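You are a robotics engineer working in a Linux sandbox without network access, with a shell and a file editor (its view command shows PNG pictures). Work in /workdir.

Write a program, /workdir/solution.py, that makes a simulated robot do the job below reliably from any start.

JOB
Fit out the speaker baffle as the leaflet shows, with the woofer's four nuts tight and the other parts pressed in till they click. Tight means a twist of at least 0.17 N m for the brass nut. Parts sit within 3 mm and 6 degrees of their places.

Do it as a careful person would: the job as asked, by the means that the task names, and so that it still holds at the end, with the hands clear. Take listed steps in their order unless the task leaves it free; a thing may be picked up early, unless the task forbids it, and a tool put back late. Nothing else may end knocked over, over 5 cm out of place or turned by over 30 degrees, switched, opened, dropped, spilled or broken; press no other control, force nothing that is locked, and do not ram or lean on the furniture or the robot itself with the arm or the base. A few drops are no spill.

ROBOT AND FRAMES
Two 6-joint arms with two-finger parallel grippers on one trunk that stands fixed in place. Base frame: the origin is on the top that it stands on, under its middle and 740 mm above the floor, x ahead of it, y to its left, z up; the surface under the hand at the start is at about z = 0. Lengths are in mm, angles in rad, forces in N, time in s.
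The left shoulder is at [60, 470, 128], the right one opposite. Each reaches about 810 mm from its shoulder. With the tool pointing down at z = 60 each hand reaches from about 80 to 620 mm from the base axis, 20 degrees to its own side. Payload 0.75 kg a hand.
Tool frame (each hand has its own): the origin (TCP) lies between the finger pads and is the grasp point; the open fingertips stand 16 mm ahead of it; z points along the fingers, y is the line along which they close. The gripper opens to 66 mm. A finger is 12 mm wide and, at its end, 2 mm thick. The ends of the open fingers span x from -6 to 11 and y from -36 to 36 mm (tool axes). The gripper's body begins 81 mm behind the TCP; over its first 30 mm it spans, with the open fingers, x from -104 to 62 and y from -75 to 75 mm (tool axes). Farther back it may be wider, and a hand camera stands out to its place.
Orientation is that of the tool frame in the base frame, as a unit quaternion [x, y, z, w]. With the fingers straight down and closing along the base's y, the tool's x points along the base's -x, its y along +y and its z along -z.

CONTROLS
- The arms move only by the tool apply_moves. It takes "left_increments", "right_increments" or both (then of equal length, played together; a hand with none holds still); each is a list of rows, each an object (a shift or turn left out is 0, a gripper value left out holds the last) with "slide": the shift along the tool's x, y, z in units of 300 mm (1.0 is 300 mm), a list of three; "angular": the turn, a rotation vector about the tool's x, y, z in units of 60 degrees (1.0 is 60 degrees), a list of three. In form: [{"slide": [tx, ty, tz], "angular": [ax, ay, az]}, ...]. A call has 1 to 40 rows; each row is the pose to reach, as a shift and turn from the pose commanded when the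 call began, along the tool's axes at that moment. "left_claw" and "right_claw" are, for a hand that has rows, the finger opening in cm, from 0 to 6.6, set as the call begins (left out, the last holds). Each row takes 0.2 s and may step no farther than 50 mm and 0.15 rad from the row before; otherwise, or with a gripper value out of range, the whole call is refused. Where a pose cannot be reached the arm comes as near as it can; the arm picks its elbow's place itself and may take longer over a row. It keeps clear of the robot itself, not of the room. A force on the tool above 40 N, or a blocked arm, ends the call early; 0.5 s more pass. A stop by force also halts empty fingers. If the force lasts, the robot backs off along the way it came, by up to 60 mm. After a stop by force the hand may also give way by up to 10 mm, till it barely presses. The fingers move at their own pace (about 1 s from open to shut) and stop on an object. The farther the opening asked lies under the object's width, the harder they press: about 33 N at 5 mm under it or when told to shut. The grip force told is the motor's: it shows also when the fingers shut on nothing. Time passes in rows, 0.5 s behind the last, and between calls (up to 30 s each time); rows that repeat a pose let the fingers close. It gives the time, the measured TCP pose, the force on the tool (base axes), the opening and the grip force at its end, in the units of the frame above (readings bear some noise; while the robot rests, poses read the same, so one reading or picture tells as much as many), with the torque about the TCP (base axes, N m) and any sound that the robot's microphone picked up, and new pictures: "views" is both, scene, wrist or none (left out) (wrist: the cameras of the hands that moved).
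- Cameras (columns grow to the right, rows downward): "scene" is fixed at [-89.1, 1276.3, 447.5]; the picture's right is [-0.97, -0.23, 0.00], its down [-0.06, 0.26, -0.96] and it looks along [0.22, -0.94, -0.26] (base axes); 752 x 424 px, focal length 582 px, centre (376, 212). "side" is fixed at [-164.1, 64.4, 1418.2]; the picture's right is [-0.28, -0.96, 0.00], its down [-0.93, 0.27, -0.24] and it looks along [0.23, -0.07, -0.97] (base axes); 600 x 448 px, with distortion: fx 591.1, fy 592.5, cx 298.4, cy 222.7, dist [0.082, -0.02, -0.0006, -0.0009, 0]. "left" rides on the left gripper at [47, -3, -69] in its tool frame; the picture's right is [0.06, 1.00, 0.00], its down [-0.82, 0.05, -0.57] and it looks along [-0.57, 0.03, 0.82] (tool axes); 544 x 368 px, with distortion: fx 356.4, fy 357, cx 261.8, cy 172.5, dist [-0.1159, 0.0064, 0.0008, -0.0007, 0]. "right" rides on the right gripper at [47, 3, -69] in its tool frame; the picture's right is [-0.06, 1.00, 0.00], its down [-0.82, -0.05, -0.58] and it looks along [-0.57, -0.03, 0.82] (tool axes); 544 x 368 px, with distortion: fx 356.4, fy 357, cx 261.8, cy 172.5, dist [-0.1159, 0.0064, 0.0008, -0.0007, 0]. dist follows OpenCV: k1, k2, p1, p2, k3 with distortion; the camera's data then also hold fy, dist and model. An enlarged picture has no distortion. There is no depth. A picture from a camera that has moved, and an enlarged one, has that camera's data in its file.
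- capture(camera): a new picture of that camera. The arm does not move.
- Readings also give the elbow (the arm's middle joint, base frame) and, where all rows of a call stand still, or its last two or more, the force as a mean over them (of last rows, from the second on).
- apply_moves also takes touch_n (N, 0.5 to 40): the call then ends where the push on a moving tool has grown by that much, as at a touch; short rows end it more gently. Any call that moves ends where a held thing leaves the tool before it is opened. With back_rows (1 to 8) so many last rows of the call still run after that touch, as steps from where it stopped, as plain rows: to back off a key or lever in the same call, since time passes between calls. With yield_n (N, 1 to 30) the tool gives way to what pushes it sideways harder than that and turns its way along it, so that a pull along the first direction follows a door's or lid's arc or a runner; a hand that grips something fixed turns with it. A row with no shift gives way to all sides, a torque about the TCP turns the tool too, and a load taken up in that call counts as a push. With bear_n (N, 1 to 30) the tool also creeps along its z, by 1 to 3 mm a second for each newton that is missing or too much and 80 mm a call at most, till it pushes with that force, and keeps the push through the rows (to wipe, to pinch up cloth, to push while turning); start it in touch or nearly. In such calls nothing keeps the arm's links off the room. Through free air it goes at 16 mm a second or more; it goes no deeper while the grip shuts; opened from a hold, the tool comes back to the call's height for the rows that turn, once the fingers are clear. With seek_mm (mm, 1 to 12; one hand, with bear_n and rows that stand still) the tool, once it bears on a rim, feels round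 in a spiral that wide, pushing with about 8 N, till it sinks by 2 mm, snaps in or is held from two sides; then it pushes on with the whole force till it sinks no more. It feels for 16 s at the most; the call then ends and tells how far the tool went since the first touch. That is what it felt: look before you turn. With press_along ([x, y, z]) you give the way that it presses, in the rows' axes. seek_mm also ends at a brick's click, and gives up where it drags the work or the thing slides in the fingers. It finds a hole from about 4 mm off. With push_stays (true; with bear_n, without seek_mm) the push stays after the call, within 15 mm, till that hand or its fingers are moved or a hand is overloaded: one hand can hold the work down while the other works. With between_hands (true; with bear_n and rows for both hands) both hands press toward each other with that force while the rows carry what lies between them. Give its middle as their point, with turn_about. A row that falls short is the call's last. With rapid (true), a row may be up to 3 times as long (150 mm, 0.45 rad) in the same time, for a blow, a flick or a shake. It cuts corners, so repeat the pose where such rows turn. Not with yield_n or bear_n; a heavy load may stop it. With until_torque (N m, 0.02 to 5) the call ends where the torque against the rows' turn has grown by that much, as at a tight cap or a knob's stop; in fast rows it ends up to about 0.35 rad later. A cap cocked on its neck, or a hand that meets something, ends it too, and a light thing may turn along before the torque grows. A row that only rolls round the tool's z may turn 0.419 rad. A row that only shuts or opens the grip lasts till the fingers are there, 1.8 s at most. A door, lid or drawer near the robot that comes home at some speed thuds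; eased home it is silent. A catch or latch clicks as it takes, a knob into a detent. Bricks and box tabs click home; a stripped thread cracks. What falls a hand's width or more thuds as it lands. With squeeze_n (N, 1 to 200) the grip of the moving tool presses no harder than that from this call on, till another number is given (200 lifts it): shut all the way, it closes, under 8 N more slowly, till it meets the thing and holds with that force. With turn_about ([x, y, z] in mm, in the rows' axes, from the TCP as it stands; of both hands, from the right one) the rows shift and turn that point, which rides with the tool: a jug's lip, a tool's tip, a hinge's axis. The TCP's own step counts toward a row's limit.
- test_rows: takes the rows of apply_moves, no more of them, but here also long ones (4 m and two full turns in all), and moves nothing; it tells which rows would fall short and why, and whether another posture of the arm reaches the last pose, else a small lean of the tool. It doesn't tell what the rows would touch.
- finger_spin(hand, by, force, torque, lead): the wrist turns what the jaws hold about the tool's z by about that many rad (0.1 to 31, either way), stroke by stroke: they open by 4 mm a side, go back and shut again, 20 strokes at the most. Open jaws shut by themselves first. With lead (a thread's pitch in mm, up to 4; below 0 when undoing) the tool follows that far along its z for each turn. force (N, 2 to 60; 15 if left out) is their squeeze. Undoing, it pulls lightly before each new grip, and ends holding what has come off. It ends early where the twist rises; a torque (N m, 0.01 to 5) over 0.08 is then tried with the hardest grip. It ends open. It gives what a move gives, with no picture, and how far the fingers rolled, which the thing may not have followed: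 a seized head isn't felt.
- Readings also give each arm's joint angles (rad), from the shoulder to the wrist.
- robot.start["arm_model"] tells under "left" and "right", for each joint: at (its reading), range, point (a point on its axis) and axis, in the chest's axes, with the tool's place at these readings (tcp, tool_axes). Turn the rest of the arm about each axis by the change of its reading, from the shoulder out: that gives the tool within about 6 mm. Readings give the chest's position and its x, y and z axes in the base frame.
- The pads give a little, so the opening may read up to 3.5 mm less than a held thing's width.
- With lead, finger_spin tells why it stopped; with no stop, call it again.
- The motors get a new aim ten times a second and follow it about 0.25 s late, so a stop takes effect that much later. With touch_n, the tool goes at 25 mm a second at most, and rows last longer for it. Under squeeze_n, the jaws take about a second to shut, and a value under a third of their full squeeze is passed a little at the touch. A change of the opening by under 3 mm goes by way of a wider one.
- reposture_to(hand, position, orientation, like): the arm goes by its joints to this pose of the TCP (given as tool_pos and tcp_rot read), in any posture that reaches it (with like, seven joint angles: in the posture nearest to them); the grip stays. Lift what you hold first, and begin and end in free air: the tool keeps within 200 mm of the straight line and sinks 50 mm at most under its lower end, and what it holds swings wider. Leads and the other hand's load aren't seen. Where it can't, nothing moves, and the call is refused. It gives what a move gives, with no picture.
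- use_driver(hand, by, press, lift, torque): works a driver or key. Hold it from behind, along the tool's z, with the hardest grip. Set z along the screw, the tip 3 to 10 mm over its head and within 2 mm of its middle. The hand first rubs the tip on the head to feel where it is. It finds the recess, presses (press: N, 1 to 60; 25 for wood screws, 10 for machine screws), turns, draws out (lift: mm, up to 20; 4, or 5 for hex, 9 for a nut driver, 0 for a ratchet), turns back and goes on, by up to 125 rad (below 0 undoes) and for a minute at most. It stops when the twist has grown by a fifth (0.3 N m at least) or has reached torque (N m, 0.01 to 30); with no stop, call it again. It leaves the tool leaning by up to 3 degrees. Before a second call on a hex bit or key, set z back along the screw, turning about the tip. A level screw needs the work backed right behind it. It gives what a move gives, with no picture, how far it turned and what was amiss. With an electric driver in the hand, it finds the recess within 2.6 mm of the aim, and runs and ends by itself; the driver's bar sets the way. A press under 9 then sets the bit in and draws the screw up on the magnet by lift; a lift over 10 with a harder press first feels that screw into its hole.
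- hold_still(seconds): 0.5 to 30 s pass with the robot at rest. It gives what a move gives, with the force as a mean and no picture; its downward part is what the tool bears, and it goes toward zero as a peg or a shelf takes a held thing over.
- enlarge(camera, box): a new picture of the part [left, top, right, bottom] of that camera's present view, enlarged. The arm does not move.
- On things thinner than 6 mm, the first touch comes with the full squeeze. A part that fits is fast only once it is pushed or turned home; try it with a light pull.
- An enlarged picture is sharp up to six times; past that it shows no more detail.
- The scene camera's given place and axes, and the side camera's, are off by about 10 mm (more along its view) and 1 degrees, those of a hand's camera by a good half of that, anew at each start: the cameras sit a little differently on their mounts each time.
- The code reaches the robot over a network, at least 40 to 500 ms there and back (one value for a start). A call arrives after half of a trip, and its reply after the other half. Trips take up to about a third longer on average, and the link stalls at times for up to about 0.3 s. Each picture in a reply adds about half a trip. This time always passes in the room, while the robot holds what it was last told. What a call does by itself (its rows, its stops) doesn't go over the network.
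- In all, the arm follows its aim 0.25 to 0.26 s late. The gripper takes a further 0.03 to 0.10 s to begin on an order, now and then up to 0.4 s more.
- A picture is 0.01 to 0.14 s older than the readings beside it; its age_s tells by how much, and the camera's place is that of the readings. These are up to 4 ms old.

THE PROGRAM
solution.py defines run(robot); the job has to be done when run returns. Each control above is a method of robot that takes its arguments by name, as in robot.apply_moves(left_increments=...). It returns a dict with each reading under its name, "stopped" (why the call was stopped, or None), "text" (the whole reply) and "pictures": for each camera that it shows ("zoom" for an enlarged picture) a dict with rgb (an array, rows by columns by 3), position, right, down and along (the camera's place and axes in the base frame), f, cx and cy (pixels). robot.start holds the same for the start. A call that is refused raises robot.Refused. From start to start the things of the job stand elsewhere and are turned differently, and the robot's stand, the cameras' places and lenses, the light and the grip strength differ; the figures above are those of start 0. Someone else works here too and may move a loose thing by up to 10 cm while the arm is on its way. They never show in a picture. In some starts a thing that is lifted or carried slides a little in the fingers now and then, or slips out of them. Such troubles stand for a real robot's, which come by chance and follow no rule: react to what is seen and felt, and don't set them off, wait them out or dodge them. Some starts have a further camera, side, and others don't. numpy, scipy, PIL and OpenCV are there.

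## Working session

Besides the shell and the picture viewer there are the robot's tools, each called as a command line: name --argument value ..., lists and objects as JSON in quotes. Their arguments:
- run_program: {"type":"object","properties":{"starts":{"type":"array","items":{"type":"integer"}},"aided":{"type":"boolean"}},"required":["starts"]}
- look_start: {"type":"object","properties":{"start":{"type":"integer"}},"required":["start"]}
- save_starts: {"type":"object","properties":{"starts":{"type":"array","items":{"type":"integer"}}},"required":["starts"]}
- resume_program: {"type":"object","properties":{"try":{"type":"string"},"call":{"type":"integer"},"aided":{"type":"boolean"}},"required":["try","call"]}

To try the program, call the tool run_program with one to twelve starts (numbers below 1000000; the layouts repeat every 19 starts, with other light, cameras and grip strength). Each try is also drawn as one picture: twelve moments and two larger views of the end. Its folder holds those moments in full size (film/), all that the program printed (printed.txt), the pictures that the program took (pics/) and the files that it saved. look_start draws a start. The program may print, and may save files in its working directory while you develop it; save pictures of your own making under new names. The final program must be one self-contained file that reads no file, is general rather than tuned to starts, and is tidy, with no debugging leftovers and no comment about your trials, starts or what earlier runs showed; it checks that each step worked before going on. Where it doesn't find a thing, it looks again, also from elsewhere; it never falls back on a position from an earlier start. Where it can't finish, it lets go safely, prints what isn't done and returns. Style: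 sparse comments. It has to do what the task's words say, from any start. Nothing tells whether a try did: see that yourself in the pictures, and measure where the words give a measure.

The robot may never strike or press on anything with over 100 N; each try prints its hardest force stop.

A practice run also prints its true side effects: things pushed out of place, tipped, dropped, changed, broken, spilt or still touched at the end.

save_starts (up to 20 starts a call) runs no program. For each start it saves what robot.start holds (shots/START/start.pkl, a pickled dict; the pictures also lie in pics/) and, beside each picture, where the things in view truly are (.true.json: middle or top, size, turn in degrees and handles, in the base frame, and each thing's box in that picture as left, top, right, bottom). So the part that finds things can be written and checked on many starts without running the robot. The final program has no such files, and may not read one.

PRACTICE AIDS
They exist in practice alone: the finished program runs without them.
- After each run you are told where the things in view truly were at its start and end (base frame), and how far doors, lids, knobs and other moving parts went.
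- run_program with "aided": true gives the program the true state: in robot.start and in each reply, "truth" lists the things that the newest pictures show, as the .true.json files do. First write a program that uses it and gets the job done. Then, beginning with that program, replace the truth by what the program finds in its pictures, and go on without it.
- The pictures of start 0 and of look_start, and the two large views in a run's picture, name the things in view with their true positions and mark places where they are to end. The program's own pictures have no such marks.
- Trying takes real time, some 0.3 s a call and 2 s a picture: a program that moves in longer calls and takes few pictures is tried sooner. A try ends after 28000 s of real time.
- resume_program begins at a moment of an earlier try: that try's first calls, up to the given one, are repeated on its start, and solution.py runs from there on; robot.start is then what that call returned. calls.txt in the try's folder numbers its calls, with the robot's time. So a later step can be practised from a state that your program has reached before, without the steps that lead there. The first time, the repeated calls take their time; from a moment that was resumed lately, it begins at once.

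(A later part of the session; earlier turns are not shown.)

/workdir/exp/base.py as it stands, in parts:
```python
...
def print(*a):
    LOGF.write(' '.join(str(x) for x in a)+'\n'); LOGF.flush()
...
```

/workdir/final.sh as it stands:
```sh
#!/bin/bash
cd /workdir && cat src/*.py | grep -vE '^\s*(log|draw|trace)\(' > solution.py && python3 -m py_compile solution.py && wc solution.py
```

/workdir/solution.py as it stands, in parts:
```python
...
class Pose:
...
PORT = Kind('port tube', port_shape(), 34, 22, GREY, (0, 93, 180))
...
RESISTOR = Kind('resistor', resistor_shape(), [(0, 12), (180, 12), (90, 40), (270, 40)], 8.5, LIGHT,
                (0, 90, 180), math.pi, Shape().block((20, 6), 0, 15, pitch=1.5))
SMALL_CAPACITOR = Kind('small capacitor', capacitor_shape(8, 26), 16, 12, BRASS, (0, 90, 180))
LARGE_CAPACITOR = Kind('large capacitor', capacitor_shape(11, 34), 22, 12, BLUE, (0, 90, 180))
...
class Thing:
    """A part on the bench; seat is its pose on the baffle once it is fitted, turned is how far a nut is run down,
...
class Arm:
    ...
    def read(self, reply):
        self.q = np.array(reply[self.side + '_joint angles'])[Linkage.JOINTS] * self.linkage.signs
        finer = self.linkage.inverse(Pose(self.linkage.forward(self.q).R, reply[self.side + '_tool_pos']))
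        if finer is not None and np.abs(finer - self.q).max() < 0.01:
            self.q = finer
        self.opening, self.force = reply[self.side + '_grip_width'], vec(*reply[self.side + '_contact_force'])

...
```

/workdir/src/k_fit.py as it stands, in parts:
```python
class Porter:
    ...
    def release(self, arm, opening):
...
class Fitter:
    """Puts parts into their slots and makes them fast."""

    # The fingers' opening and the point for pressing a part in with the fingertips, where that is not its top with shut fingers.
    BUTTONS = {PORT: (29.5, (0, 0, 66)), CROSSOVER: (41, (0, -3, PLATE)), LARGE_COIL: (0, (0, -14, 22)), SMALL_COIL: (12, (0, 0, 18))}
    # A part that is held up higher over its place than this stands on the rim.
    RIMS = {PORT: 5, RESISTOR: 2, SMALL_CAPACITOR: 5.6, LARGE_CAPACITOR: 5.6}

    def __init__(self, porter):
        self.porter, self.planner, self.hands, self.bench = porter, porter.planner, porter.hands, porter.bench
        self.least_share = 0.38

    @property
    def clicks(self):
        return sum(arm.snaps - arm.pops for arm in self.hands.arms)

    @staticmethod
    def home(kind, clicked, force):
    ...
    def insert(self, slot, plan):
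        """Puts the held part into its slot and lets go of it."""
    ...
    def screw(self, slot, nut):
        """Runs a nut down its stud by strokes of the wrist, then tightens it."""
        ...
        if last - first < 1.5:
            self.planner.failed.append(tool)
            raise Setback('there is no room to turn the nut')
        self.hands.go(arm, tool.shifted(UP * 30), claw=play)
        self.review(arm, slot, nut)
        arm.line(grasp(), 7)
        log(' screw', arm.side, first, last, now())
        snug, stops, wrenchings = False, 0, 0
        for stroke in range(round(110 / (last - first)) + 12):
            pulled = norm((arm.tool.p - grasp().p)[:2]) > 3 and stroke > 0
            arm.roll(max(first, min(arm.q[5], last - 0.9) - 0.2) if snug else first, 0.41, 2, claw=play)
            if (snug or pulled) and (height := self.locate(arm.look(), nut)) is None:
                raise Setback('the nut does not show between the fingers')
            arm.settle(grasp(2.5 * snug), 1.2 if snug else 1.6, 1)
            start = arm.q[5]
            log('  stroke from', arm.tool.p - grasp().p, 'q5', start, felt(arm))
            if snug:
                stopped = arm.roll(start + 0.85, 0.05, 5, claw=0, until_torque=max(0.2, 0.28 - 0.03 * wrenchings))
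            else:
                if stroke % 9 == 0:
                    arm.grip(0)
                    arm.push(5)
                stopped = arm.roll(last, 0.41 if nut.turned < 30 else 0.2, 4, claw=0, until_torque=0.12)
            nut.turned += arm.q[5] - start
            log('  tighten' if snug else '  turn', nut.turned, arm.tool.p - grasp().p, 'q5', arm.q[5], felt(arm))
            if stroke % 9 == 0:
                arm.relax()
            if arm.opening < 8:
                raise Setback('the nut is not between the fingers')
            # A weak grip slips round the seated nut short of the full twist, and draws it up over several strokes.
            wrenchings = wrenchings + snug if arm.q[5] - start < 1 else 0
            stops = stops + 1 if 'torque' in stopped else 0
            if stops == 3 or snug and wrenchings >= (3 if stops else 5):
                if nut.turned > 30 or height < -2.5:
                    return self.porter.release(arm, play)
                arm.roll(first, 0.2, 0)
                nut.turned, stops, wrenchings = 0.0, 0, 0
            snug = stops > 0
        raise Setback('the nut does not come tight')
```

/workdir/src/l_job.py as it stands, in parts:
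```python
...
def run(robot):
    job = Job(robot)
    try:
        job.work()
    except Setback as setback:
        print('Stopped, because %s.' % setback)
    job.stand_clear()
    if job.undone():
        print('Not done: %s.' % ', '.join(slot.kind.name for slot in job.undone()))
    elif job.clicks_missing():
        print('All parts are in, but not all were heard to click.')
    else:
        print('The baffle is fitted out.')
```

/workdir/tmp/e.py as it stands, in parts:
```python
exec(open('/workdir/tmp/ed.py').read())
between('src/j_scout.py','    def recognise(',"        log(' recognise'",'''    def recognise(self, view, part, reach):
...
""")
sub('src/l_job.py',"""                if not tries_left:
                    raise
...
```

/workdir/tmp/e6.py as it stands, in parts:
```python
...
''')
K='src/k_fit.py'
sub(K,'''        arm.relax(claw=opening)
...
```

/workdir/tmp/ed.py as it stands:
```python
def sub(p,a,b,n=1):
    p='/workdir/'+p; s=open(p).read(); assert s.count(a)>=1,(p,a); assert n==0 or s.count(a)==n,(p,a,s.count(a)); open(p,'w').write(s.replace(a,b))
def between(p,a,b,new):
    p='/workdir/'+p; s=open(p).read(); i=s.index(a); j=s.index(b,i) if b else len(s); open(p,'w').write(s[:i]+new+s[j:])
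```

View /workdir/tmp/v.png

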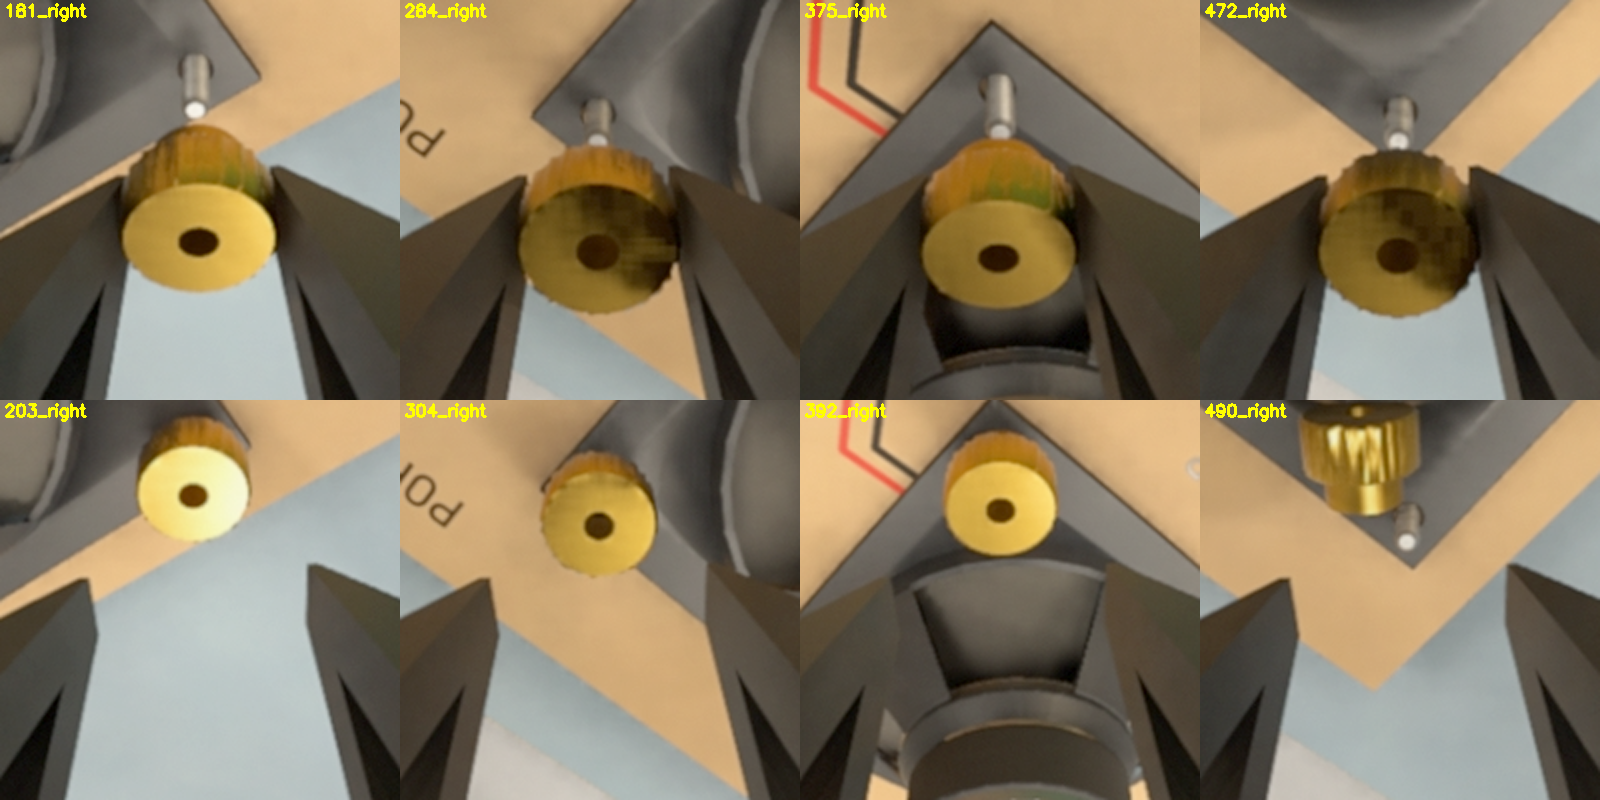

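```bash
cd /workdir; python3 - <<'E'
exec(open('tmp/ed.py').read())
sub('src/k_fit.py', """    RIMS = {PORT: 5, RESISTOR: 2, SMALL_CAPACITOR: 5.6, LARGE_CAPACITOR: 5.6}
""", """    RIMS = {PORT: 5, RESISTOR: 2, SMALL_CAPACITOR: 5.6, LARGE_CAPACITOR: 5.6}
    # The twist in N m that is asked of each further stroke on a seated nut.
    TWISTS = (0.28, 0.25, 0.22, 0.2, 0.2, 0.185, 0.17, 0.17)
""")
sub('src/k_fit.py', "        self.least_share = 0.38\n", "        self.least_share, self.slack_nuts = 0.38, 0\n")
sub('src/k_fit.py', "until_torque=max(0.2, 0.28 - 0.03 * wrenchings))", "until_torque=self.TWISTS[wrenchings])")
sub('src/k_fit.py', "wrenchings >= (3 if stops else 5):", "wrenchings >= (3 if stops else len(self.TWISTS)):")
sub('src/k_fit.py', """                    return self.porter.release(arm, play)
""", """                    self.slack_nuts += not stops
                    return self.porter.release(arm, play)
""")
sub('src/k_fit.py', "range(round(110 / (last - first)) + 12)", "range(round(110 / (last - first)) + 18)")
sub('src/l_job.py', """    else:
        print('The baffle is fitted out.')""", """    elif job.fitter.slack_nuts:
        print('All parts are in, but not all nuts were felt to come tight.')
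    else:
        print('The baffle is fitted out.')""")
E
./final.sh; python3 tmp/lint.py; diff /tmp/final_v2.py solution.py
python3 - <<'E'
# drive the real screw() with a stand-in arm whose grip slips at a given twist
import sys,types,numpy as np; sys.path.insert(0,'/workdir'); import solution as S
from unittest.mock import MagicMock
for slip in (0.35,0.23,0.21,0.19,0.175,0.15):
    arm=MagicMock(); arm.q=np.zeros(6); arm.opening=20; arm.tool=S.Pose(S.DOWN,(0,0,3.5+S.TIP)); arm.solve=lambda t:np.zeros(6); st={'run':39.0,'asked':[]}
    def roll(to,stride,wait,claw=None,until_torque=None):
        q=arm.q.copy(); by=to-q[5]; out=''
        if until_torque:
            if until_torque>0.12: st['asked'].append(until_torque)
            if by>st['run'] and until_torque<=slip: by=st['run']+0.3; out='the torque grew'
            st['run']=max(st['run']-by,0)
        q[5]+=by; arm.q=q; return out
    arm.roll=roll
    porter=MagicMock(); porter.planner.touch=lambda *a:(arm,arm.tool); porter.bench.clearance=lambda *a:5
    f=S.Fitter(porter); f.review=lambda *a:0; f.locate=lambda *a:-4
    f.screw(None,S.Thing(S.NUT,S.Pose())); print(slip,st['asked'],'slack',f.slack_nuts,'released',porter.release.called)
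E
cp solution.py /tmp/final_v3.py; cp -r src /tmp/src_bak17
```

```text
  2075  13364 106404 solution.py
undefined set()
single ['__matmul__']
attrs never read []
max len 138 0
1757a1758,1759
>     # The twist in N m that is asked of each further stroke on a seated nut.
>     TWISTS = (0.28, 0.25, 0.22, 0.2, 0.2, 0.185, 0.17, 0.17)
1761c1763
<         self.least_share = 0.38
---
>         self.least_share, self.slack_nuts = 0.38, 0
1926c1928
<         for stroke in range(round(110 / (last - first)) + 12):
---
>         for stroke in range(round(110 / (last - first)) + 18):
1934c1936
<                 stopped = arm.roll(start + 0.85, 0.05, 5, claw=0, until_torque=max(0.2, 0.28 - 0.03 * wrenchings))
---
>                 stopped = arm.roll(start + 0.85, 0.05, 5, claw=0, until_torque=self.TWISTS[wrenchings])
1948c1950
<             if stops == 3 or snug and wrenchings >= (3 if stops else 5):
---
>             if stops == 3 or snug and wrenchings >= (3 if stops else len(self.TWISTS)):
1949a1952
>                     self.slack_nuts += not stops
2068a2072,2073
>     elif job.fitter.slack_nuts:
>         print('All parts are in, but not all nuts were felt to come tight.')
0.35 [0.28, 0.25] slack 0 released True
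0.23 [0.28, 0.25, 0.22] slack 0 released True
0.21 [0.28, 0.25, 0.22, 0.2] slack 0 released True
0.19 [0.28, 0.25, 0.22, 0.2, 0.2, 0.185] slack 0 released True
0.175 [0.28, 0.25, 0.22, 0.2, 0.2, 0.185, 0.17] slack 0 released True
0.15 [0.28, 0.25, 0.22, 0.2, 0.2, 0.185, 0.17, 0.17] slack 1 released True
```

run_program --starts '[130,131,132,133,134,135,136,137,138,139]' --aided false

```text
start 130: the program ran to its end; ended at 1367 s after 810 calls; force stops 0; side effects: none; picture: runs/037_start130/film.png
truly, at the start (base frame, mm): speaker baffle middle [315.0, 180.0, 29.0], turned -90.0 degrees; woofer middle [375.0, 445.0, 38.0], turned -86.0 degrees; brass nut middle [350.0, 556.0, 18.0], turned 152.0 degrees; brass nut middle [129.0, 78.0, 9.0], turned -6.0 degrees; brass nut middle [478.0, 281.0, 9.0], turned -130.0 degrees; brass nut middle [253.0, 492.0, 18.0], turned -87.0 degrees; tweeter middle [463.0, 66.0, 23.0], turned -95.0 degrees; port tube middle [126.0, -177.0, 33.0], turned -105.0 degrees; crossover board middle [342.0, -40.0, 22.0], turned -90.0 degrees; large coil middle [342.0, -110.0, 20.0], turned -90.0 degrees; small coil middle [272.0, -263.0, 9.0], turned -92.0 degrees; large capacitor middle [262.0, -225.0, 11.0], turned -177.0 degrees; small capacitor middle [289.0, -155.0, 22.0], turned 160.0 degrees; resistor middle [334.0, -166.0, 17.0], turned -154.0 degrees; speaker board middle [330.0, 180.0, 5.0], turned -90.0 degrees; speaker leaflet middle [610.0, 160.0, 133.0], turned -90.0 degrees
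truly, at the end (base frame, mm): speaker baffle middle [309.0, 183.0, 29.0], turned -90.0 degrees; woofer middle [309.0, 265.0, 62.0], turned -90.0 degrees; brass nut middle [363.0, 318.0, 44.0], turned -143.0 degrees; brass nut middle [256.0, 212.0, 44.0], turned -9.0 degrees; brass nut middle [362.0, 212.0, 44.0], turned -34.0 degrees; brass nut middle [257.0, 318.0, 44.0], turned -156.0 degrees; tweeter middle [297.0, 149.0, 39.0], turned -113.0 degrees; port tube middle [369.0, 141.0, 52.0], turned -74.0 degrees; crossover board middle [309.0, 64.0, 46.0], turned -90.0 degrees; large coil middle [373.0, 64.0, 56.0], turned -75.0 degrees; small coil middle [327.0, 64.0, 54.0], turned -122.0 degrees; large capacitor middle [290.0, 64.0, 62.0], turned 97.0 degrees; small capacitor middle [261.0, 64.0, 58.0], turned -157.0 degrees; resistor middle [234.0, 64.0, 52.0], turned -90.0 degrees; speaker board middle [330.0, 180.0, 5.0], turned -90.0 degrees; blue t-shirt middle [545.0, -314.0, 60.0]
The baffle is fitted out.

start 131: the program ran to its end; ended at 1459 s after 920 calls; force stops 0; side effects: none; picture: runs/037_start131/film.png
truly, at the start (base frame, mm): speaker baffle middle [315.0, -220.0, 29.0], turned -90.0 degrees; woofer middle [345.0, 54.0, 38.0], turned -178.0 degrees; brass nut middle [137.0, -208.0, 9.0], turned -100.0 degrees; brass nut middle [103.0, 161.0, 9.0], turned -83.0 degrees; brass nut middle [282.0, 236.0, 9.0], turned 90.0 degrees; brass nut middle [237.0, 63.0, 18.0], turned -76.0 degrees; tweeter middle [413.0, -515.0, 25.0], turned -90.0 degrees; port tube middle [251.0, -708.0, 33.0], turned 49.0 degrees; crossover board middle [342.0, -440.0, 22.0], turned -90.0 degrees; large coil middle [305.0,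 -516.0, 20.0], turned -12.0 degrees; small coil middle [97.0, -584.0, 9.0], turned 15.0 degrees; large capacitor middle [339.0, -578.0, 26.0], turned -14.0 degrees; small capacitor middle [186.0, -542.0, 8.0], turned -98.0 degrees; resistor middle [295.0, -580.0, 17.0], turned 87.0 degrees; red t-shirt middle [538.0, 268.0, 50.0]; speaker board middle [330.0, -220.0, 5.0], turned -90.0 degrees
truly, at the end (base frame, mm): speaker baffle middle [313.0, -222.0, 29.0], turned -90.0 degrees; woofer middle [315.0, -140.0, 62.0], turned 180.0 degrees; brass nut middle [367.0, -193.0, 44.0], turned -138.0 degrees; brass nut middle [261.0, -192.0, 44.0], turned -105.0 degrees; brass nut middle [367.0, -87.0, 44.0], turned 1.0 degrees; brass nut middle [261.0, -86.0, 44.0], turned -124.0 degrees; tweeter middle [301.0, -256.0, 39.0], turned -43.0 degrees; port tube middle [373.0, -264.0, 52.0], turned 122.0 degrees; crossover board middle [313.0, -341.0, 46.0], turned -90.0 degrees; large coil middle [377.0, -341.0, 56.0], turned 18.0 degrees; small coil middle [331.0, -341.0, 54.0], turned 128.0 degrees; large capacitor middle [294.0, -341.0, 62.0], turned 62.0 degrees; small capacitor middle [265.0, -340.0, 58.0], turned -122.0 degrees; resistor middle [238.0, -340.0, 52.0], turned -91.0 degrees; speaker board middle [330.0, -220.0, 5.0], turned -90.0 degrees; red t-shirt middle [538.0, 268.0, 50.0]
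Trying again, because the brass nut is not where it was.
Trying again, because the right hand fell short.
The baffle is fitted out.

start 132: the program ran to its end; ended at 1525 s after 997 calls; force stops 0; side effects: none; picture: runs/037_start132/film.png
truly, at the start (base frame, mm): speaker baffle middle [265.0, 230.0, 29.0], turned -90.0 degrees; woofer middle [325.0, 495.0, 38.0], turned -86.0 degrees; brass nut middle [124.0, 600.0, 9.0], turned -128.0 degrees; brass nut middle [248.0, 633.0, 9.0], turned -77.0 degrees; brass nut middle [317.0, 596.0, 18.0], turned -172.0 degrees; brass nut middle [48.0, 644.0, 9.0], turned 10.0 degrees; tweeter middle [255.0, -227.0, 16.0], turned 90.0 degrees; port tube middle [173.0, -232.0, 18.0], turned -180.0 degrees; crossover board middle [292.0, 10.0, 22.0], turned -90.0 degrees; large coil middle [292.0, -60.0, 20.0], turned -90.0 degrees; small coil middle [180.0, -106.0, 18.0], turned -166.0 degrees; large capacitor middle [245.0, -118.0, 26.0], turned -90.0 degrees; small capacitor middle [383.0, 62.0, 22.0], turned 165.0 degrees; resistor middle [108.0, 275.0, 8.0], turned -71.0 degrees; blue t-shirt middle [495.0, -264.0, 60.0]; laundry tub middle [485.0, -263.0, 40.0], turned -90.0 degrees
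truly, at the end (base frame, mm): speaker baffle middle [262.0, 233.0, 29.0], turned -90.0 degrees; woofer middle [263.0, 314.0, 62.0], turned -90.0 degrees; brass nut middle [210.0, 368.0, 44.0], turned 115.0 degrees; brass nut middle [209.0, 262.0, 44.0], turned 117.0 degrees; brass nut middle [315.0, 262.0, 44.0], turned -153.0 degrees; brass nut middle [316.0, 368.0, 44.0], turned -132.0 degrees; tweeter middle [250.0, 199.0, 39.0], turned 100.0 degrees; port tube middle [322.0, 191.0, 52.0], turned 86.0 degrees; crossover board middle [262.0, 114.0, 46.0], turned -90.0 degrees; large coil middle [326.0, 114.0, 56.0], turned -74.0 degrees; small coil middle [280.0, 114.0, 54.0], turned -135.0 degrees; large capacitor middle [244.0, 114.0, 62.0], turned -50.0 degrees; small capacitor middle [214.0, 114.0, 58.0], turned -172.0 degrees; resistor middle [187.0, 114.0, 52.0], turned -90.0 degrees; speaker board middle [280.0, 230.0, 5.0], turned -90.0 degrees; blue t-shirt middle [495.0, -264.0, 60.0]
Trying again, because the port tube has moved.
Trying again, because the port tube is not where it was.
Trying again, because the right hand fell short.
The baffle is fitted out.

start 133: the program ran to its end; ended at 1288 s after 1117 calls; force stops 0; side effects: none; picture: runs/037_start133/film.png
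truly, at the start (base frame, mm): speaker baffle middle [315.0, 80.0, 29.0], turned -90.0 degrees; woofer middle [375.0, 345.0, 38.0], turned -86.0 degrees; brass nut middle [196.0, 457.0, 10.0], turned -167.0 degrees; brass nut middle [141.0, 351.0, 9.0], turned 54.0 degrees; brass nut middle [258.0, 485.0, 9.0], turned -165.0 degrees; brass nut middle [260.0, 382.0, 18.0], turned -78.0 degrees; tweeter middle [121.0, -329.0, 16.0], turned -14.0 degrees; port tube middle [314.0, -362.0, 33.0], turned -6.0 degrees; crossover board middle [342.0, -140.0, 22.0], turned -90.0 degrees; large coil middle [342.0, -210.0, 20.0], turned -90.0 degrees; small coil middle [250.0, -274.0, 18.0], turned -165.0 degrees; large capacitor middle [357.0, -285.0, 26.0], turned 50.0 degrees; small capacitor middle [439.0, -3.0, 22.0], turned 18.0 degrees; resistor middle [136.0, -248.0, 8.0], turned 1.0 degrees; speaker board middle [330.0, 80.0, 5.0], turned -90.0 degrees; speaker leaflet middle [580.0, 50.0, 133.0], turned -93.0 degrees
truly, at the end (base frame, mm): speaker baffle middle [310.0, 83.0, 29.0], turned -92.0 degrees; woofer middle [313.0, 164.0, 62.0], turned -92.0 degrees; brass nut middle [258.0, 113.0, 44.0], turned 116.0 degrees; brass nut middle [364.0, 110.0, 44.0], turned 42.0 degrees; brass nut middle [367.0, 216.0, 44.0], turned 140.0 degrees; brass nut middle [261.0, 219.0, 44.0], turned -138.0 degrees; tweeter middle [297.0, 49.0, 39.0], turned -9.0 degrees; port tube middle [369.0, 39.0, 52.0], turned 38.0 degrees; crossover board middle [306.0, -36.0, 46.0], turned -92.0 degrees; large coil middle [370.0, -38.0, 56.0], turned -82.0 degrees; small coil middle [324.0, -37.0, 54.0], turned -179.0 degrees; large capacitor middle [287.0, -36.0, 62.0], turned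 -27.0 degrees; small capacitor middle [258.0, -35.0, 58.0], turned 53.0 degrees; resistor middle [231.0, -34.0, 52.0], turned 88.0 degrees; blue t-shirt middle [545.0, -414.0, 60.0]; laundry tub middle [535.0, -413.0, 40.0], turned -90.0 degrees
Trying again, because the left hand fell short.
Trying again, because the left hand fell short.
Trying again, because the left hand fell short.
Trying again, because the left hand fell short.
Trying again, because the brass nut was not taken.
The baffle is fitted out.

start 134: the program ran to its end; ended at 1330 s after 756 calls; force stops 0; side effects: none; picture: runs/037_start134/film.png
truly, at the start (base frame, mm): speaker baffle middle [315.0, 30.0, 29.0], turned -90.0 degrees; woofer middle [375.0, 295.0, 38.0], turned -86.0 degrees; brass nut middle [477.0, 150.0, 11.0], turned -87.0 degrees; brass nut middle [196.0, 389.0, 10.0], turned -9.0 degrees; brass nut middle [316.0, 465.0, 9.0], turned -83.0 degrees; brass nut middle [288.0, 390.0, 18.0], turned -157.0 degrees; tweeter middle [413.0, -265.0, 25.0], turned -90.0 degrees; port tube middle [393.0, -338.0, 42.0], turned -83.0 degrees; crossover board middle [342.0, -190.0, 22.0], turned -90.0 degrees; large coil middle [342.0, -260.0, 20.0], turned -90.0 degrees; small coil middle [273.0, -368.0, 9.0], turned -168.0 degrees; large capacitor middle [237.0, -440.0, 17.0], turned 165.0 degrees; small capacitor middle [166.0, -366.0, 13.0], turned -60.0 degrees; resistor middle [182.0, -324.0, 6.0], turned -66.0 degrees; speaker board middle [330.0, 30.0, 5.0], turned -90.0 degrees; speaker leaflet middle [599.0, 50.0, 133.0], turned -91.0 degrees
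truly, at the end (base frame, mm): speaker baffle middle [314.0, 31.0, 29.0], turned -90.0 degrees; woofer middle [315.0, 113.0, 62.0], turned -90.0 degrees; brass nut middle [262.0, 167.0, 44.0], turned 25.0 degrees; brass nut middle [261.0, 61.0, 44.0], turned -88.0 degrees; brass nut middle [368.0, 166.0, 44.0], turned -143.0 degrees; brass nut middle [367.0, 60.0, 44.0], turned 137.0 degrees; tweeter middle [301.0, -3.0, 39.0], turned -60.0 degrees; port tube middle [373.0, -11.0, 52.0], turned 71.0 degrees; crossover board middle [313.0, -88.0, 46.0], turned -90.0 degrees; large coil middle [377.0, -88.0, 56.0], turned -84.0 degrees; small coil middle [331.0, -88.0, 54.0], turned 147.0 degrees; large capacitor middle [294.0, -88.0, 62.0], turned 178.0 degrees; small capacitor middle [265.0, -87.0, 58.0], turned -74.0 degrees; resistor middle [238.0, -87.0, 52.0], turned -91.0 degrees; red t-shirt middle [538.0, 518.0, 50.0]; blue t-shirt middle [545.0, -464.0, 60.0]
Trying again, because the large coil has moved.
Trying again, because the large coil is not where it was.
The baffle is fitted out.

start 135: the program ran to its end; ended at 1618 s after 870 calls; force stops 0; side effects: none; picture: runs/037_start135/film.png
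truly, at the start (base frame, mm): speaker baffle middle [265.0, 30.0, 29.0], turned -90.0 degrees; woofer middle [325.0, 295.0, 38.0], turned -86.0 degrees; brass nut middle [128.0, 54.0, 9.0], turned 87.0 degrees; brass nut middle [268.0, 431.0, 9.0], turned -26.0 degrees; brass nut middle [83.0, 348.0, 9.0], turned 20.0 degrees; brass nut middle [230.0, 386.0, 18.0], turned -118.0 degrees; tweeter middle [363.0, -265.0, 25.0], turned -90.0 degrees; port tube middle [315.0, -325.0, 42.0], turned -90.0 degrees; crossover board middle [292.0, -190.0, 22.0], turned -90.0 degrees; large coil middle [238.0, -364.0, 16.0], turned 42.0 degrees; small coil middle [253.0, -257.0, 18.0], turned -128.0 degrees; large capacitor middle [435.0, -135.0, 11.0], turned 91.0 degrees; small capacitor middle [10.0, -306.0, 13.0], turned 118.0 degrees; resistor middle [163.0, -369.0, 6.0], turned -152.0 degrees; red t-shirt middle [488.0, 518.0, 50.0]; blue t-shirt middle [495.0, -464.0, 60.0]
truly, at the end (base frame, mm): speaker baffle middle [264.0, 32.0, 29.0], turned -90.0 degrees; woofer middle [265.0, 114.0, 62.0], turned -90.0 degrees; brass nut middle [212.0, 167.0, 44.0], turned 57.0 degrees; brass nut middle [318.0, 167.0, 44.0], turned 26.0 degrees; brass nut middle [211.0, 61.0, 44.0], turned 8.0 degrees; brass nut middle [317.0, 61.0, 44.0], turned 164.0 degrees; tweeter middle [252.0, -2.0, 39.0], turned -66.0 degrees; port tube middle [324.0, -10.0, 52.0], turned -118.0 degrees; crossover board middle [264.0, -87.0, 46.0], turned -90.0 degrees; large coil middle [328.0, -87.0, 56.0], turned 180.0 degrees; small coil middle [282.0, -87.0, 54.0], turned -136.0 degrees; large capacitor middle [245.0, -87.0, 62.0], turned -27.0 degrees; small capacitor middle [216.0, -87.0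, 58.0], turned 48.0 degrees; resistor middle [189.0, -87.0, 52.0], turned 91.0 degrees; blue t-shirt middle [495.0, -464.0, 60.0]; red t-shirt middle [488.0, 518.0, 50.0]
The baffle is fitted out.

start 136: the program ran to its end; ended at 1172 s after 868 calls; force stops 0; side effects: none; picture: runs/037_start136/film.png
truly, at the start (base frame, mm): speaker baffle middle [265.0, 180.0, 29.0], turned -90.0 degrees; woofer middle [325.0, 445.0, 38.0], turned -86.0 degrees; brass nut middle [197.0, 478.0, 18.0], turned -2.0 degrees; brass nut middle [65.0, 607.0, 9.0], turned 178.0 degrees; brass nut middle [389.0, 272.0, 18.0], turned -170.0 degrees; brass nut middle [247.0, 555.0, 18.0], turned 121.0 degrees; tweeter middle [363.0, -115.0, 25.0], turned -90.0 degrees; port tube middle [33.0, -198.0, 33.0], turned -130.0 degrees; crossover board middle [292.0, -40.0, 22.0], turned -90.0 degrees; large coil middle [250.0, -314.0, 11.0], turned 149.0 degrees; small coil middle [302.0, -135.0, 18.0], turned -127.0 degrees; large capacitor middle [245.0, -168.0, 26.0], turned -90.0 degrees; small capacitor middle [192.0, -226.0, 13.0], turned -140.0 degrees; resistor middle [303.0, -184.0, 17.0], turned 159.0 degrees; speaker board middle [280.0, 180.0, 5.0], turned -90.0 degrees; speaker leaflet middle [534.0, 215.0, 133.0], turned -93.0 degrees
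truly, at the end (base frame, mm): speaker baffle middle [264.0, 184.0, 29.0], turned -92.0 degrees; woofer middle [267.0, 266.0, 62.0], turned -92.0 degrees; brass nut middle [215.0, 321.0, 44.0], turned -80.0 degrees; brass nut middle [321.0, 317.0, 44.0], turned 37.0 degrees; brass nut middle [318.0, 212.0, 44.0], turned -89.0 degrees; brass nut middle [212.0, 215.0, 44.0], turned 10.0 degrees; tweeter middle [251.0, 151.0, 39.0], turned -66.0 degrees; port tube middle [323.0, 140.0, 52.0], turned 19.0 degrees; crossover board middle [260.0, 65.0, 46.0], turned -91.0 degrees; large coil middle [324.0, 64.0, 56.0], turned 171.0 degrees; small coil middle [278.0, 65.0, 54.0], turned -143.0 degrees; large capacitor middle [241.0, 65.0, 62.0], turned -121.0 degrees; small capacitor middle [212.0, 66.0, 58.0], turned -138.0 degrees; resistor middle [185.0, 67.0, 52.0], turned -92.0 degrees; blue t-shirt middle [495.0, -314.0, 60.0]; laundry tub middle [485.0, -313.0, 40.0], turned -90.0 degrees
Trying again, because the small capacitor is not where it was.
The baffle is fitted out.

start 137: the program ran to its end; ended at 1383 s after 801 calls; force stops 0; side effects: none; picture: runs/037_start137/film.png
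truly, at the start (base frame, mm): speaker baffle middle [315.0, 180.0, 29.0], turned -90.0 degrees; woofer middle [375.0, 445.0, 38.0], turned -86.0 degrees; brass nut middle [274.0, 474.0, 18.0], turned -124.0 degrees; brass nut middle [167.0, 608.0, 9.0], turned 11.0 degrees; brass nut middle [215.0, 555.0, 18.0], turned -1.0 degrees; brass nut middle [327.0, 542.0, 18.0], turned 109.0 degrees; tweeter middle [413.0, -115.0, 25.0], turned -90.0 degrees; port tube middle [249.0, -180.0, 42.0], turned 77.0 degrees; crossover board middle [342.0, -40.0, 22.0], turned -90.0 degrees; large coil middle [244.0, -280.0, 11.0], turned 130.0 degrees; small coil middle [119.0, -162.0, 9.0], turned 118.0 degrees; large capacitor middle [338.0, -195.0, 26.0], turned 39.0 degrees; small capacitor middle [451.0, 60.0, 22.0], turned -50.0 degrees; resistor middle [70.0, -184.0, 8.0], turned -97.0 degrees; speaker board middle [330.0, 180.0, 5.0], turned -90.0 degrees; speaker leaflet middle [590.0, 197.0, 133.0], turned -90.0 degrees
truly, at the end (base frame, mm): speaker baffle middle [312.0, 182.0, 29.0], turned -90.0 degrees; woofer middle [311.0, 265.0, 62.0], turned -90.0 degrees; brass nut middle [258.0, 317.0, 44.0], turned 174.0 degrees; brass nut middle [364.0, 318.0, 44.0], turned -101.0 degrees; brass nut middle [259.0, 211.0, 44.0], turned -95.0 degrees; brass nut middle [365.0, 212.0, 44.0], turned -2.0 degrees; tweeter middle [300.0, 148.0, 39.0], turned -28.0 degrees; port tube middle [372.0, 141.0, 52.0], turned 150.0 degrees; crossover board middle [312.0, 63.0, 46.0], turned -90.0 degrees; large coil middle [376.0, 63.0, 56.0], turned 148.0 degrees; small coil middle [330.0, 63.0, 54.0], turned 90.0 degrees; large capacitor middle [293.0, 63.0, 62.0], turned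 86.0 degrees; small capacitor middle [264.0, 63.0, 58.0], turned -23.0 degrees; resistor middle [237.0, 63.0, 52.0], turned -89.0 degrees; speaker board middle [330.0, 180.0, 5.0], turned -90.0 degrees; blue t-shirt middle [545.0, -314.0, 60.0]
Trying again, because the left hand was stopped (stopped in row 13 (left hand): the held thing left the tool; the commanded pose is now the measured one).
Trying again, because the tweeter is not where it was.
The baffle is fitted out.

start 138: the program ran to its end; ended at 1505 s after 1070 calls; force stops 0; side effects: none; picture: runs/037_start138/film.png
truly, at the start (base frame, mm): speaker baffle middle [315.0, 80.0, 29.0], turned -90.0 degrees; woofer middle [375.0, 345.0, 38.0], turned -86.0 degrees; brass nut middle [469.0, 70.0, 9.0], turned 68.0 degrees; brass nut middle [213.0, 373.0, 18.0], turned 145.0 degrees; brass nut middle [220.0, 521.0, 9.0], turned 46.0 degrees; brass nut middle [224.0, 477.0, 9.0], turned 4.0 degrees; tweeter middle [413.0, -215.0, 25.0], turned -90.0 degrees; port tube middle [118.0, -317.0, 19.0], turned -83.0 degrees; crossover board middle [342.0, -140.0, 22.0], turned -90.0 degrees; large coil middle [305.0, -207.0, 20.0], turned 167.0 degrees; small coil middle [252.0, -269.0, 18.0], turned 70.0 degrees; large capacitor middle [259.0, -321.0, 17.0], turned 151.0 degrees; small capacitor middle [258.0, -362.0, 13.0], turned -154.0 degrees; resistor middle [227.0, -203.0, 17.0], turned -87.0 degrees; speaker board middle [330.0, 80.0, 5.0], turned -90.0 degrees; speaker leaflet middle [595.0, 80.0, 133.0], turned -90.0 degrees
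truly, at the end (base frame, mm): speaker baffle middle [310.0, 85.0, 29.0], turned -90.0 degrees; woofer middle [311.0, 167.0, 62.0], turned -90.0 degrees; brass nut middle [363.0, 114.0, 44.0], turned -1.0 degrees; brass nut middle [257.0, 220.0, 44.0], turned 93.0 degrees; brass nut middle [363.0, 220.0, 44.0], turned -46.0 degrees; brass nut middle [257.0, 114.0, 44.0], turned -150.0 degrees; tweeter middle [298.0, 51.0, 39.0], turned -69.0 degrees; port tube middle [370.0, 43.0, 52.0], turned -100.0 degrees; crossover board middle [311.0, -34.0, 46.0], turned -90.0 degrees; large coil middle [375.0, -34.0, 56.0], turned 171.0 degrees; small coil middle [329.0, -34.0, 54.0], turned 66.0 degrees; large capacitor middle [292.0, -34.0, 62.0], turned 126.0 degrees; small capacitor middle [263.0, -34.0, 58.0], turned 178.0 degrees; resistor middle [236.0, -34.0, 52.0], turned -89.0 degrees; blue t-shirt middle [545.0, -414.0, 60.0]; laundry tub middle [535.0, -413.0, 40.0], turned -90.0 degrees
Trying again, because the right hand fell short.
Trying again, because the right hand fell short.
Trying again, because the right hand fell short.
Trying again, because the right hand fell short.
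Trying again, because the port tube was not taken.
Trying again, because the port tube is not where it was.
The baffle is fitted out.

start 139: the program ran to its end; ended at 1521 s after 937 calls; force stops 0; side effects: none; picture: runs/037_start139/film.png
truly, at the start (base frame, mm): speaker baffle middle [315.0, 80.0, 29.0], turned -90.0 degrees; woofer middle [375.0, 345.0, 38.0], turned -86.0 degrees; brass nut middle [452.0, 225.0, 18.0], turned -29.0 degrees; brass nut middle [143.0, 160.0, 9.0], turned -64.0 degrees; brass nut middle [215.0, 419.0, 18.0], turned -2.0 degrees; brass nut middle [102.0, 360.0, 9.0], turned 102.0 degrees; tweeter middle [337.0, -235.0, 25.0], turned 75.0 degrees; port tube middle [327.0, -324.0, 33.0], turned -137.0 degrees; crossover board middle [342.0, -140.0, 22.0], turned -90.0 degrees; large coil middle [255.0, -347.0, 11.0], turned 119.0 degrees; small coil middle [153.0, -271.0, 9.0], turned -26.0 degrees; large capacitor middle [448.0, -70.0, 26.0], turned -167.0 degrees; small capacitor middle [254.0, -283.0, 22.0], turned -31.0 degrees; resistor middle [124.0, -363.0, 8.0], turned -179.0 degrees; red t-shirt middle [538.0, 568.0, 50.0]; laundry tub middle [535.0, 573.0, 40.0], turned -90.0 degrees
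truly, at the end (base frame, mm): speaker baffle middle [314.0, 79.0, 29.0], turned -89.0 degrees; woofer middle [312.0, 161.0, 62.0], turned -89.0 degrees; brass nut middle [366.0, 109.0, 44.0], turned -19.0 degrees; brass nut middle [259.0, 214.0, 44.0], turned -67.0 degrees; brass nut middle [365.0, 215.0, 44.0], turned -46.0 degrees; brass nut middle [260.0, 108.0, 44.0], turned 102.0 degrees; tweeter middle [302.0, 45.0, 39.0], turned 94.0 degrees; port tube middle [374.0, 38.0, 52.0], turned -74.0 degrees; crossover board middle [315.0, -40.0, 46.0], turned -89.0 degrees; large coil middle [379.0, -39.0, 56.0], turned 72.0 degrees; small coil middle [333.0, -39.0, 54.0], turned -64.0 degrees; large capacitor middle [296.0, -40.0, 62.0], turned 174.0 degrees; small capacitor middle [267.0, -40.0, 58.0], turned -44.0 degrees; resistor middle [240.0, -41.0, 52.0], turned -89.0 degrees; blue t-shirt middle [545.0, -414.0, 60.0]; laundry tub middle [535.0, -413.0, 40.0], turned -90.0 degrees
Trying again, because the right hand was stopped (stopped in row 10 (right hand): the held thing left the tool; the commanded pose is now the measured one).
Trying again, because the large coil is not where it was.
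Trying again, because the resistor has moved.
Trying again, because the resistor is not where it was.
The baffle is fitted out.
```

```bash
cd /workdir; md5sum solution.py runs/037_start130/solution.py; python3 - <<'E'
s=open('tmp/seats.py').read()
D='''D={130:[(309,183,29),(309,265,62),(363,318,44),(256,212,44),(362,212,44),(257,318,44),(297,149,39),(369,141,52),(309,64,46),(373,64,56),(327,64,54),(290,64,62),(261,64,58),(234,64,52)],
131:[(313,-222,29),(315,-140,62),(367,-193,44),(261,-192,44),(367,-87,44),(261,-86,44),(301,-256,39),(373,-264,52),(313,-341,46),(377,-341,56),(331,-341,54),(294,-341,62),(265,-340,58),(238,-340,52)],
132:[(262,233,29),(263,314,62),(210,368,44),(209,262,44),(315,262,44),(316,368,44),(250,199,39),(322,191,52),(262,114,46),(326,114,56),(280,114,54),(244,114,62),(214,114,58),(187,114,52)],
133:[(310,83,29),(313,164,62),(258,113,44),(364,110,44),(367,216,44),(261,219,44),(297,49,39),(369,39,52),(306,-36,46),(370,-38,56),(324,-37,54),(287,-36,62),(258,-35,58),(231,-34,52)],
134:[(314,31,29),(315,113,62),(262,167,44),(261,61,44),(368,166,44),(367,60,44),(301,-3,39),(373,-11,52),(313,-88,46),(377,-88,56),(331,-88,54),(294,-88,62),(265,-87,58),(238,-87,52)],
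135:[(264,32,29),(265,114,62),(212,167,44),(318,167,44),(211,61,44),(317,61,44),(252,-2,39),(324,-10,52),(264,-87,46),(328,-87,56),(282,-87,54),(245,-87,62),(216,-87,58),(189,-87,52)],
136:[(264,184,29),(267,266,62),(215,321,44),(321,317,44),(318,212,44),(212,215,44),(251,151,39),(323,140,52),(260,65,46),(324,64,56),(278,65,54),(241,65,62),(212,66,58),(185,67,52)],
137:[(312,182,29),(311,265,62),(258,317,44),(364,318,44),(259,211,44),(365,212,44),(300,148,39),(372,141,52),(312,63,46),(376,63,56),(330,63,54),(293,63,62),(264,63,58),(237,63,52)],
138:[(310,85,29),(311,167,62),(363,114,44),(257,220,44),(363,220,44),(257,114,44),(298,51,39),(370,43,52),(311,-34,46),(375,-34,56),(329,-34,54),(292,-34,62),(263,-34,58),(236,-34,52)],
139:[(314,79,29),(312,161,62),(366,109,44),(259,214,44),(365,215,44),(260,108,44),(302,45,39),(374,38,52),(315,-40,46),(379,-39,56),(333,-39,54),(296,-40,62),(267,-40,58),(240,-41,52)]}
'''
exec(s[:s.index('D={')]+D+s[s.index('ref='):])
import cv2,numpy as np
ims=[]
for k in range(130,140):
    im=cv2.resize(cv2.imread(f'runs/037_start{k}/film.png')[600:],(800,250)); cv2.putText(im,str(k),(4,22),0,0.8,(0,255,255),2); ims.append(im)
cv2.imwrite('tmp/v.png',np.vstack([np.hstack(ims[i:i+2]) for i in range(0,10,2)]))
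E
```

```text
ffa75de8ffc9270b6b411c05429a0465  solution.py
ffa75de8ffc9270b6b411c05429a0465  runs/037_start130/solution.py
130 tilt 0.0 worst 0.7 mm worst height 0.0
131 tilt 0.1 worst 1.5 mm worst height 0.1
132 tilt 0.1 worst 1.3 mm worst height 0.1
133 tilt 0.0 worst 1.0 mm worst height 0.0
134 tilt 0.0 worst 0.8 mm worst height 0.0
135 tilt 0.0 worst 0.7 mm worst height 0.0
136 tilt 0.0 worst 1.0 mm worst height 0.0
137 tilt 0.0 worst 1.2 mm worst height 0.1
138 tilt 0.1 worst 1.2 mm worst height 0.1
139 tilt 0.0 worst 1.0 mm worst height 0.0
```

View /workdir/tmp/v.png

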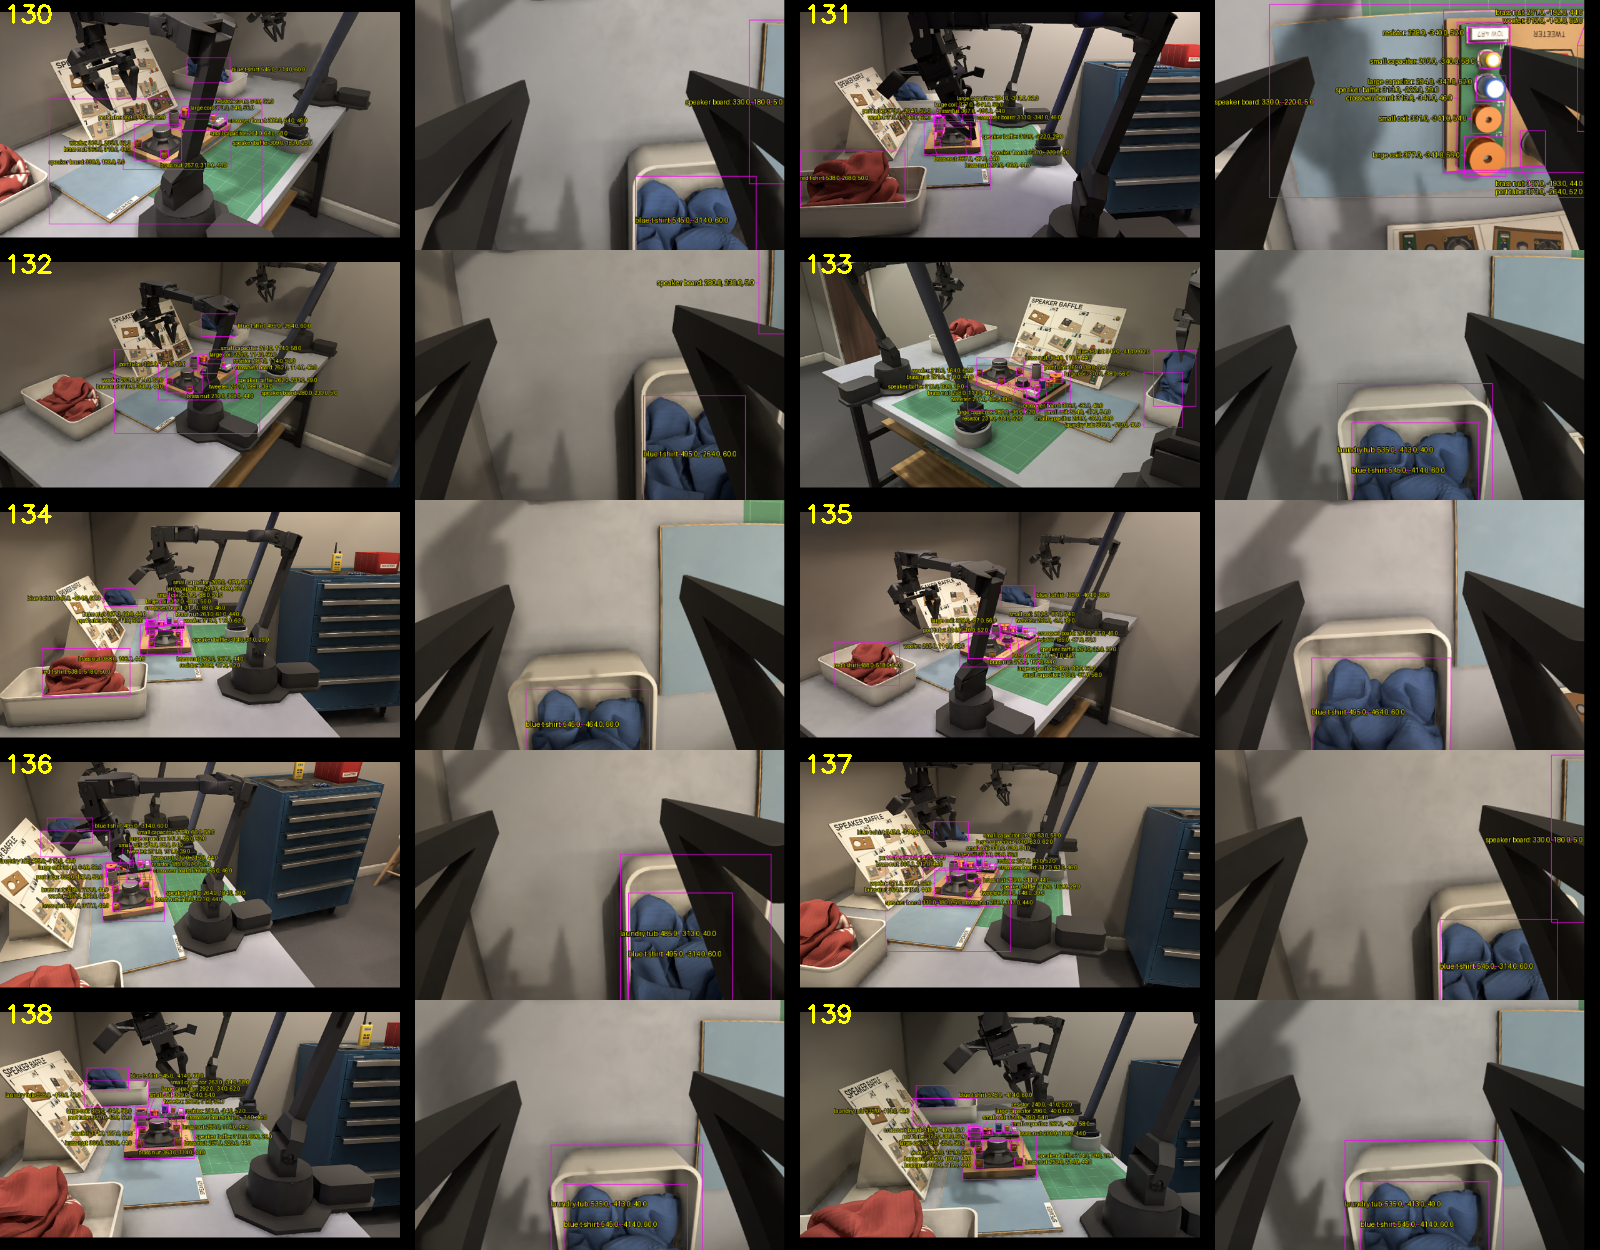

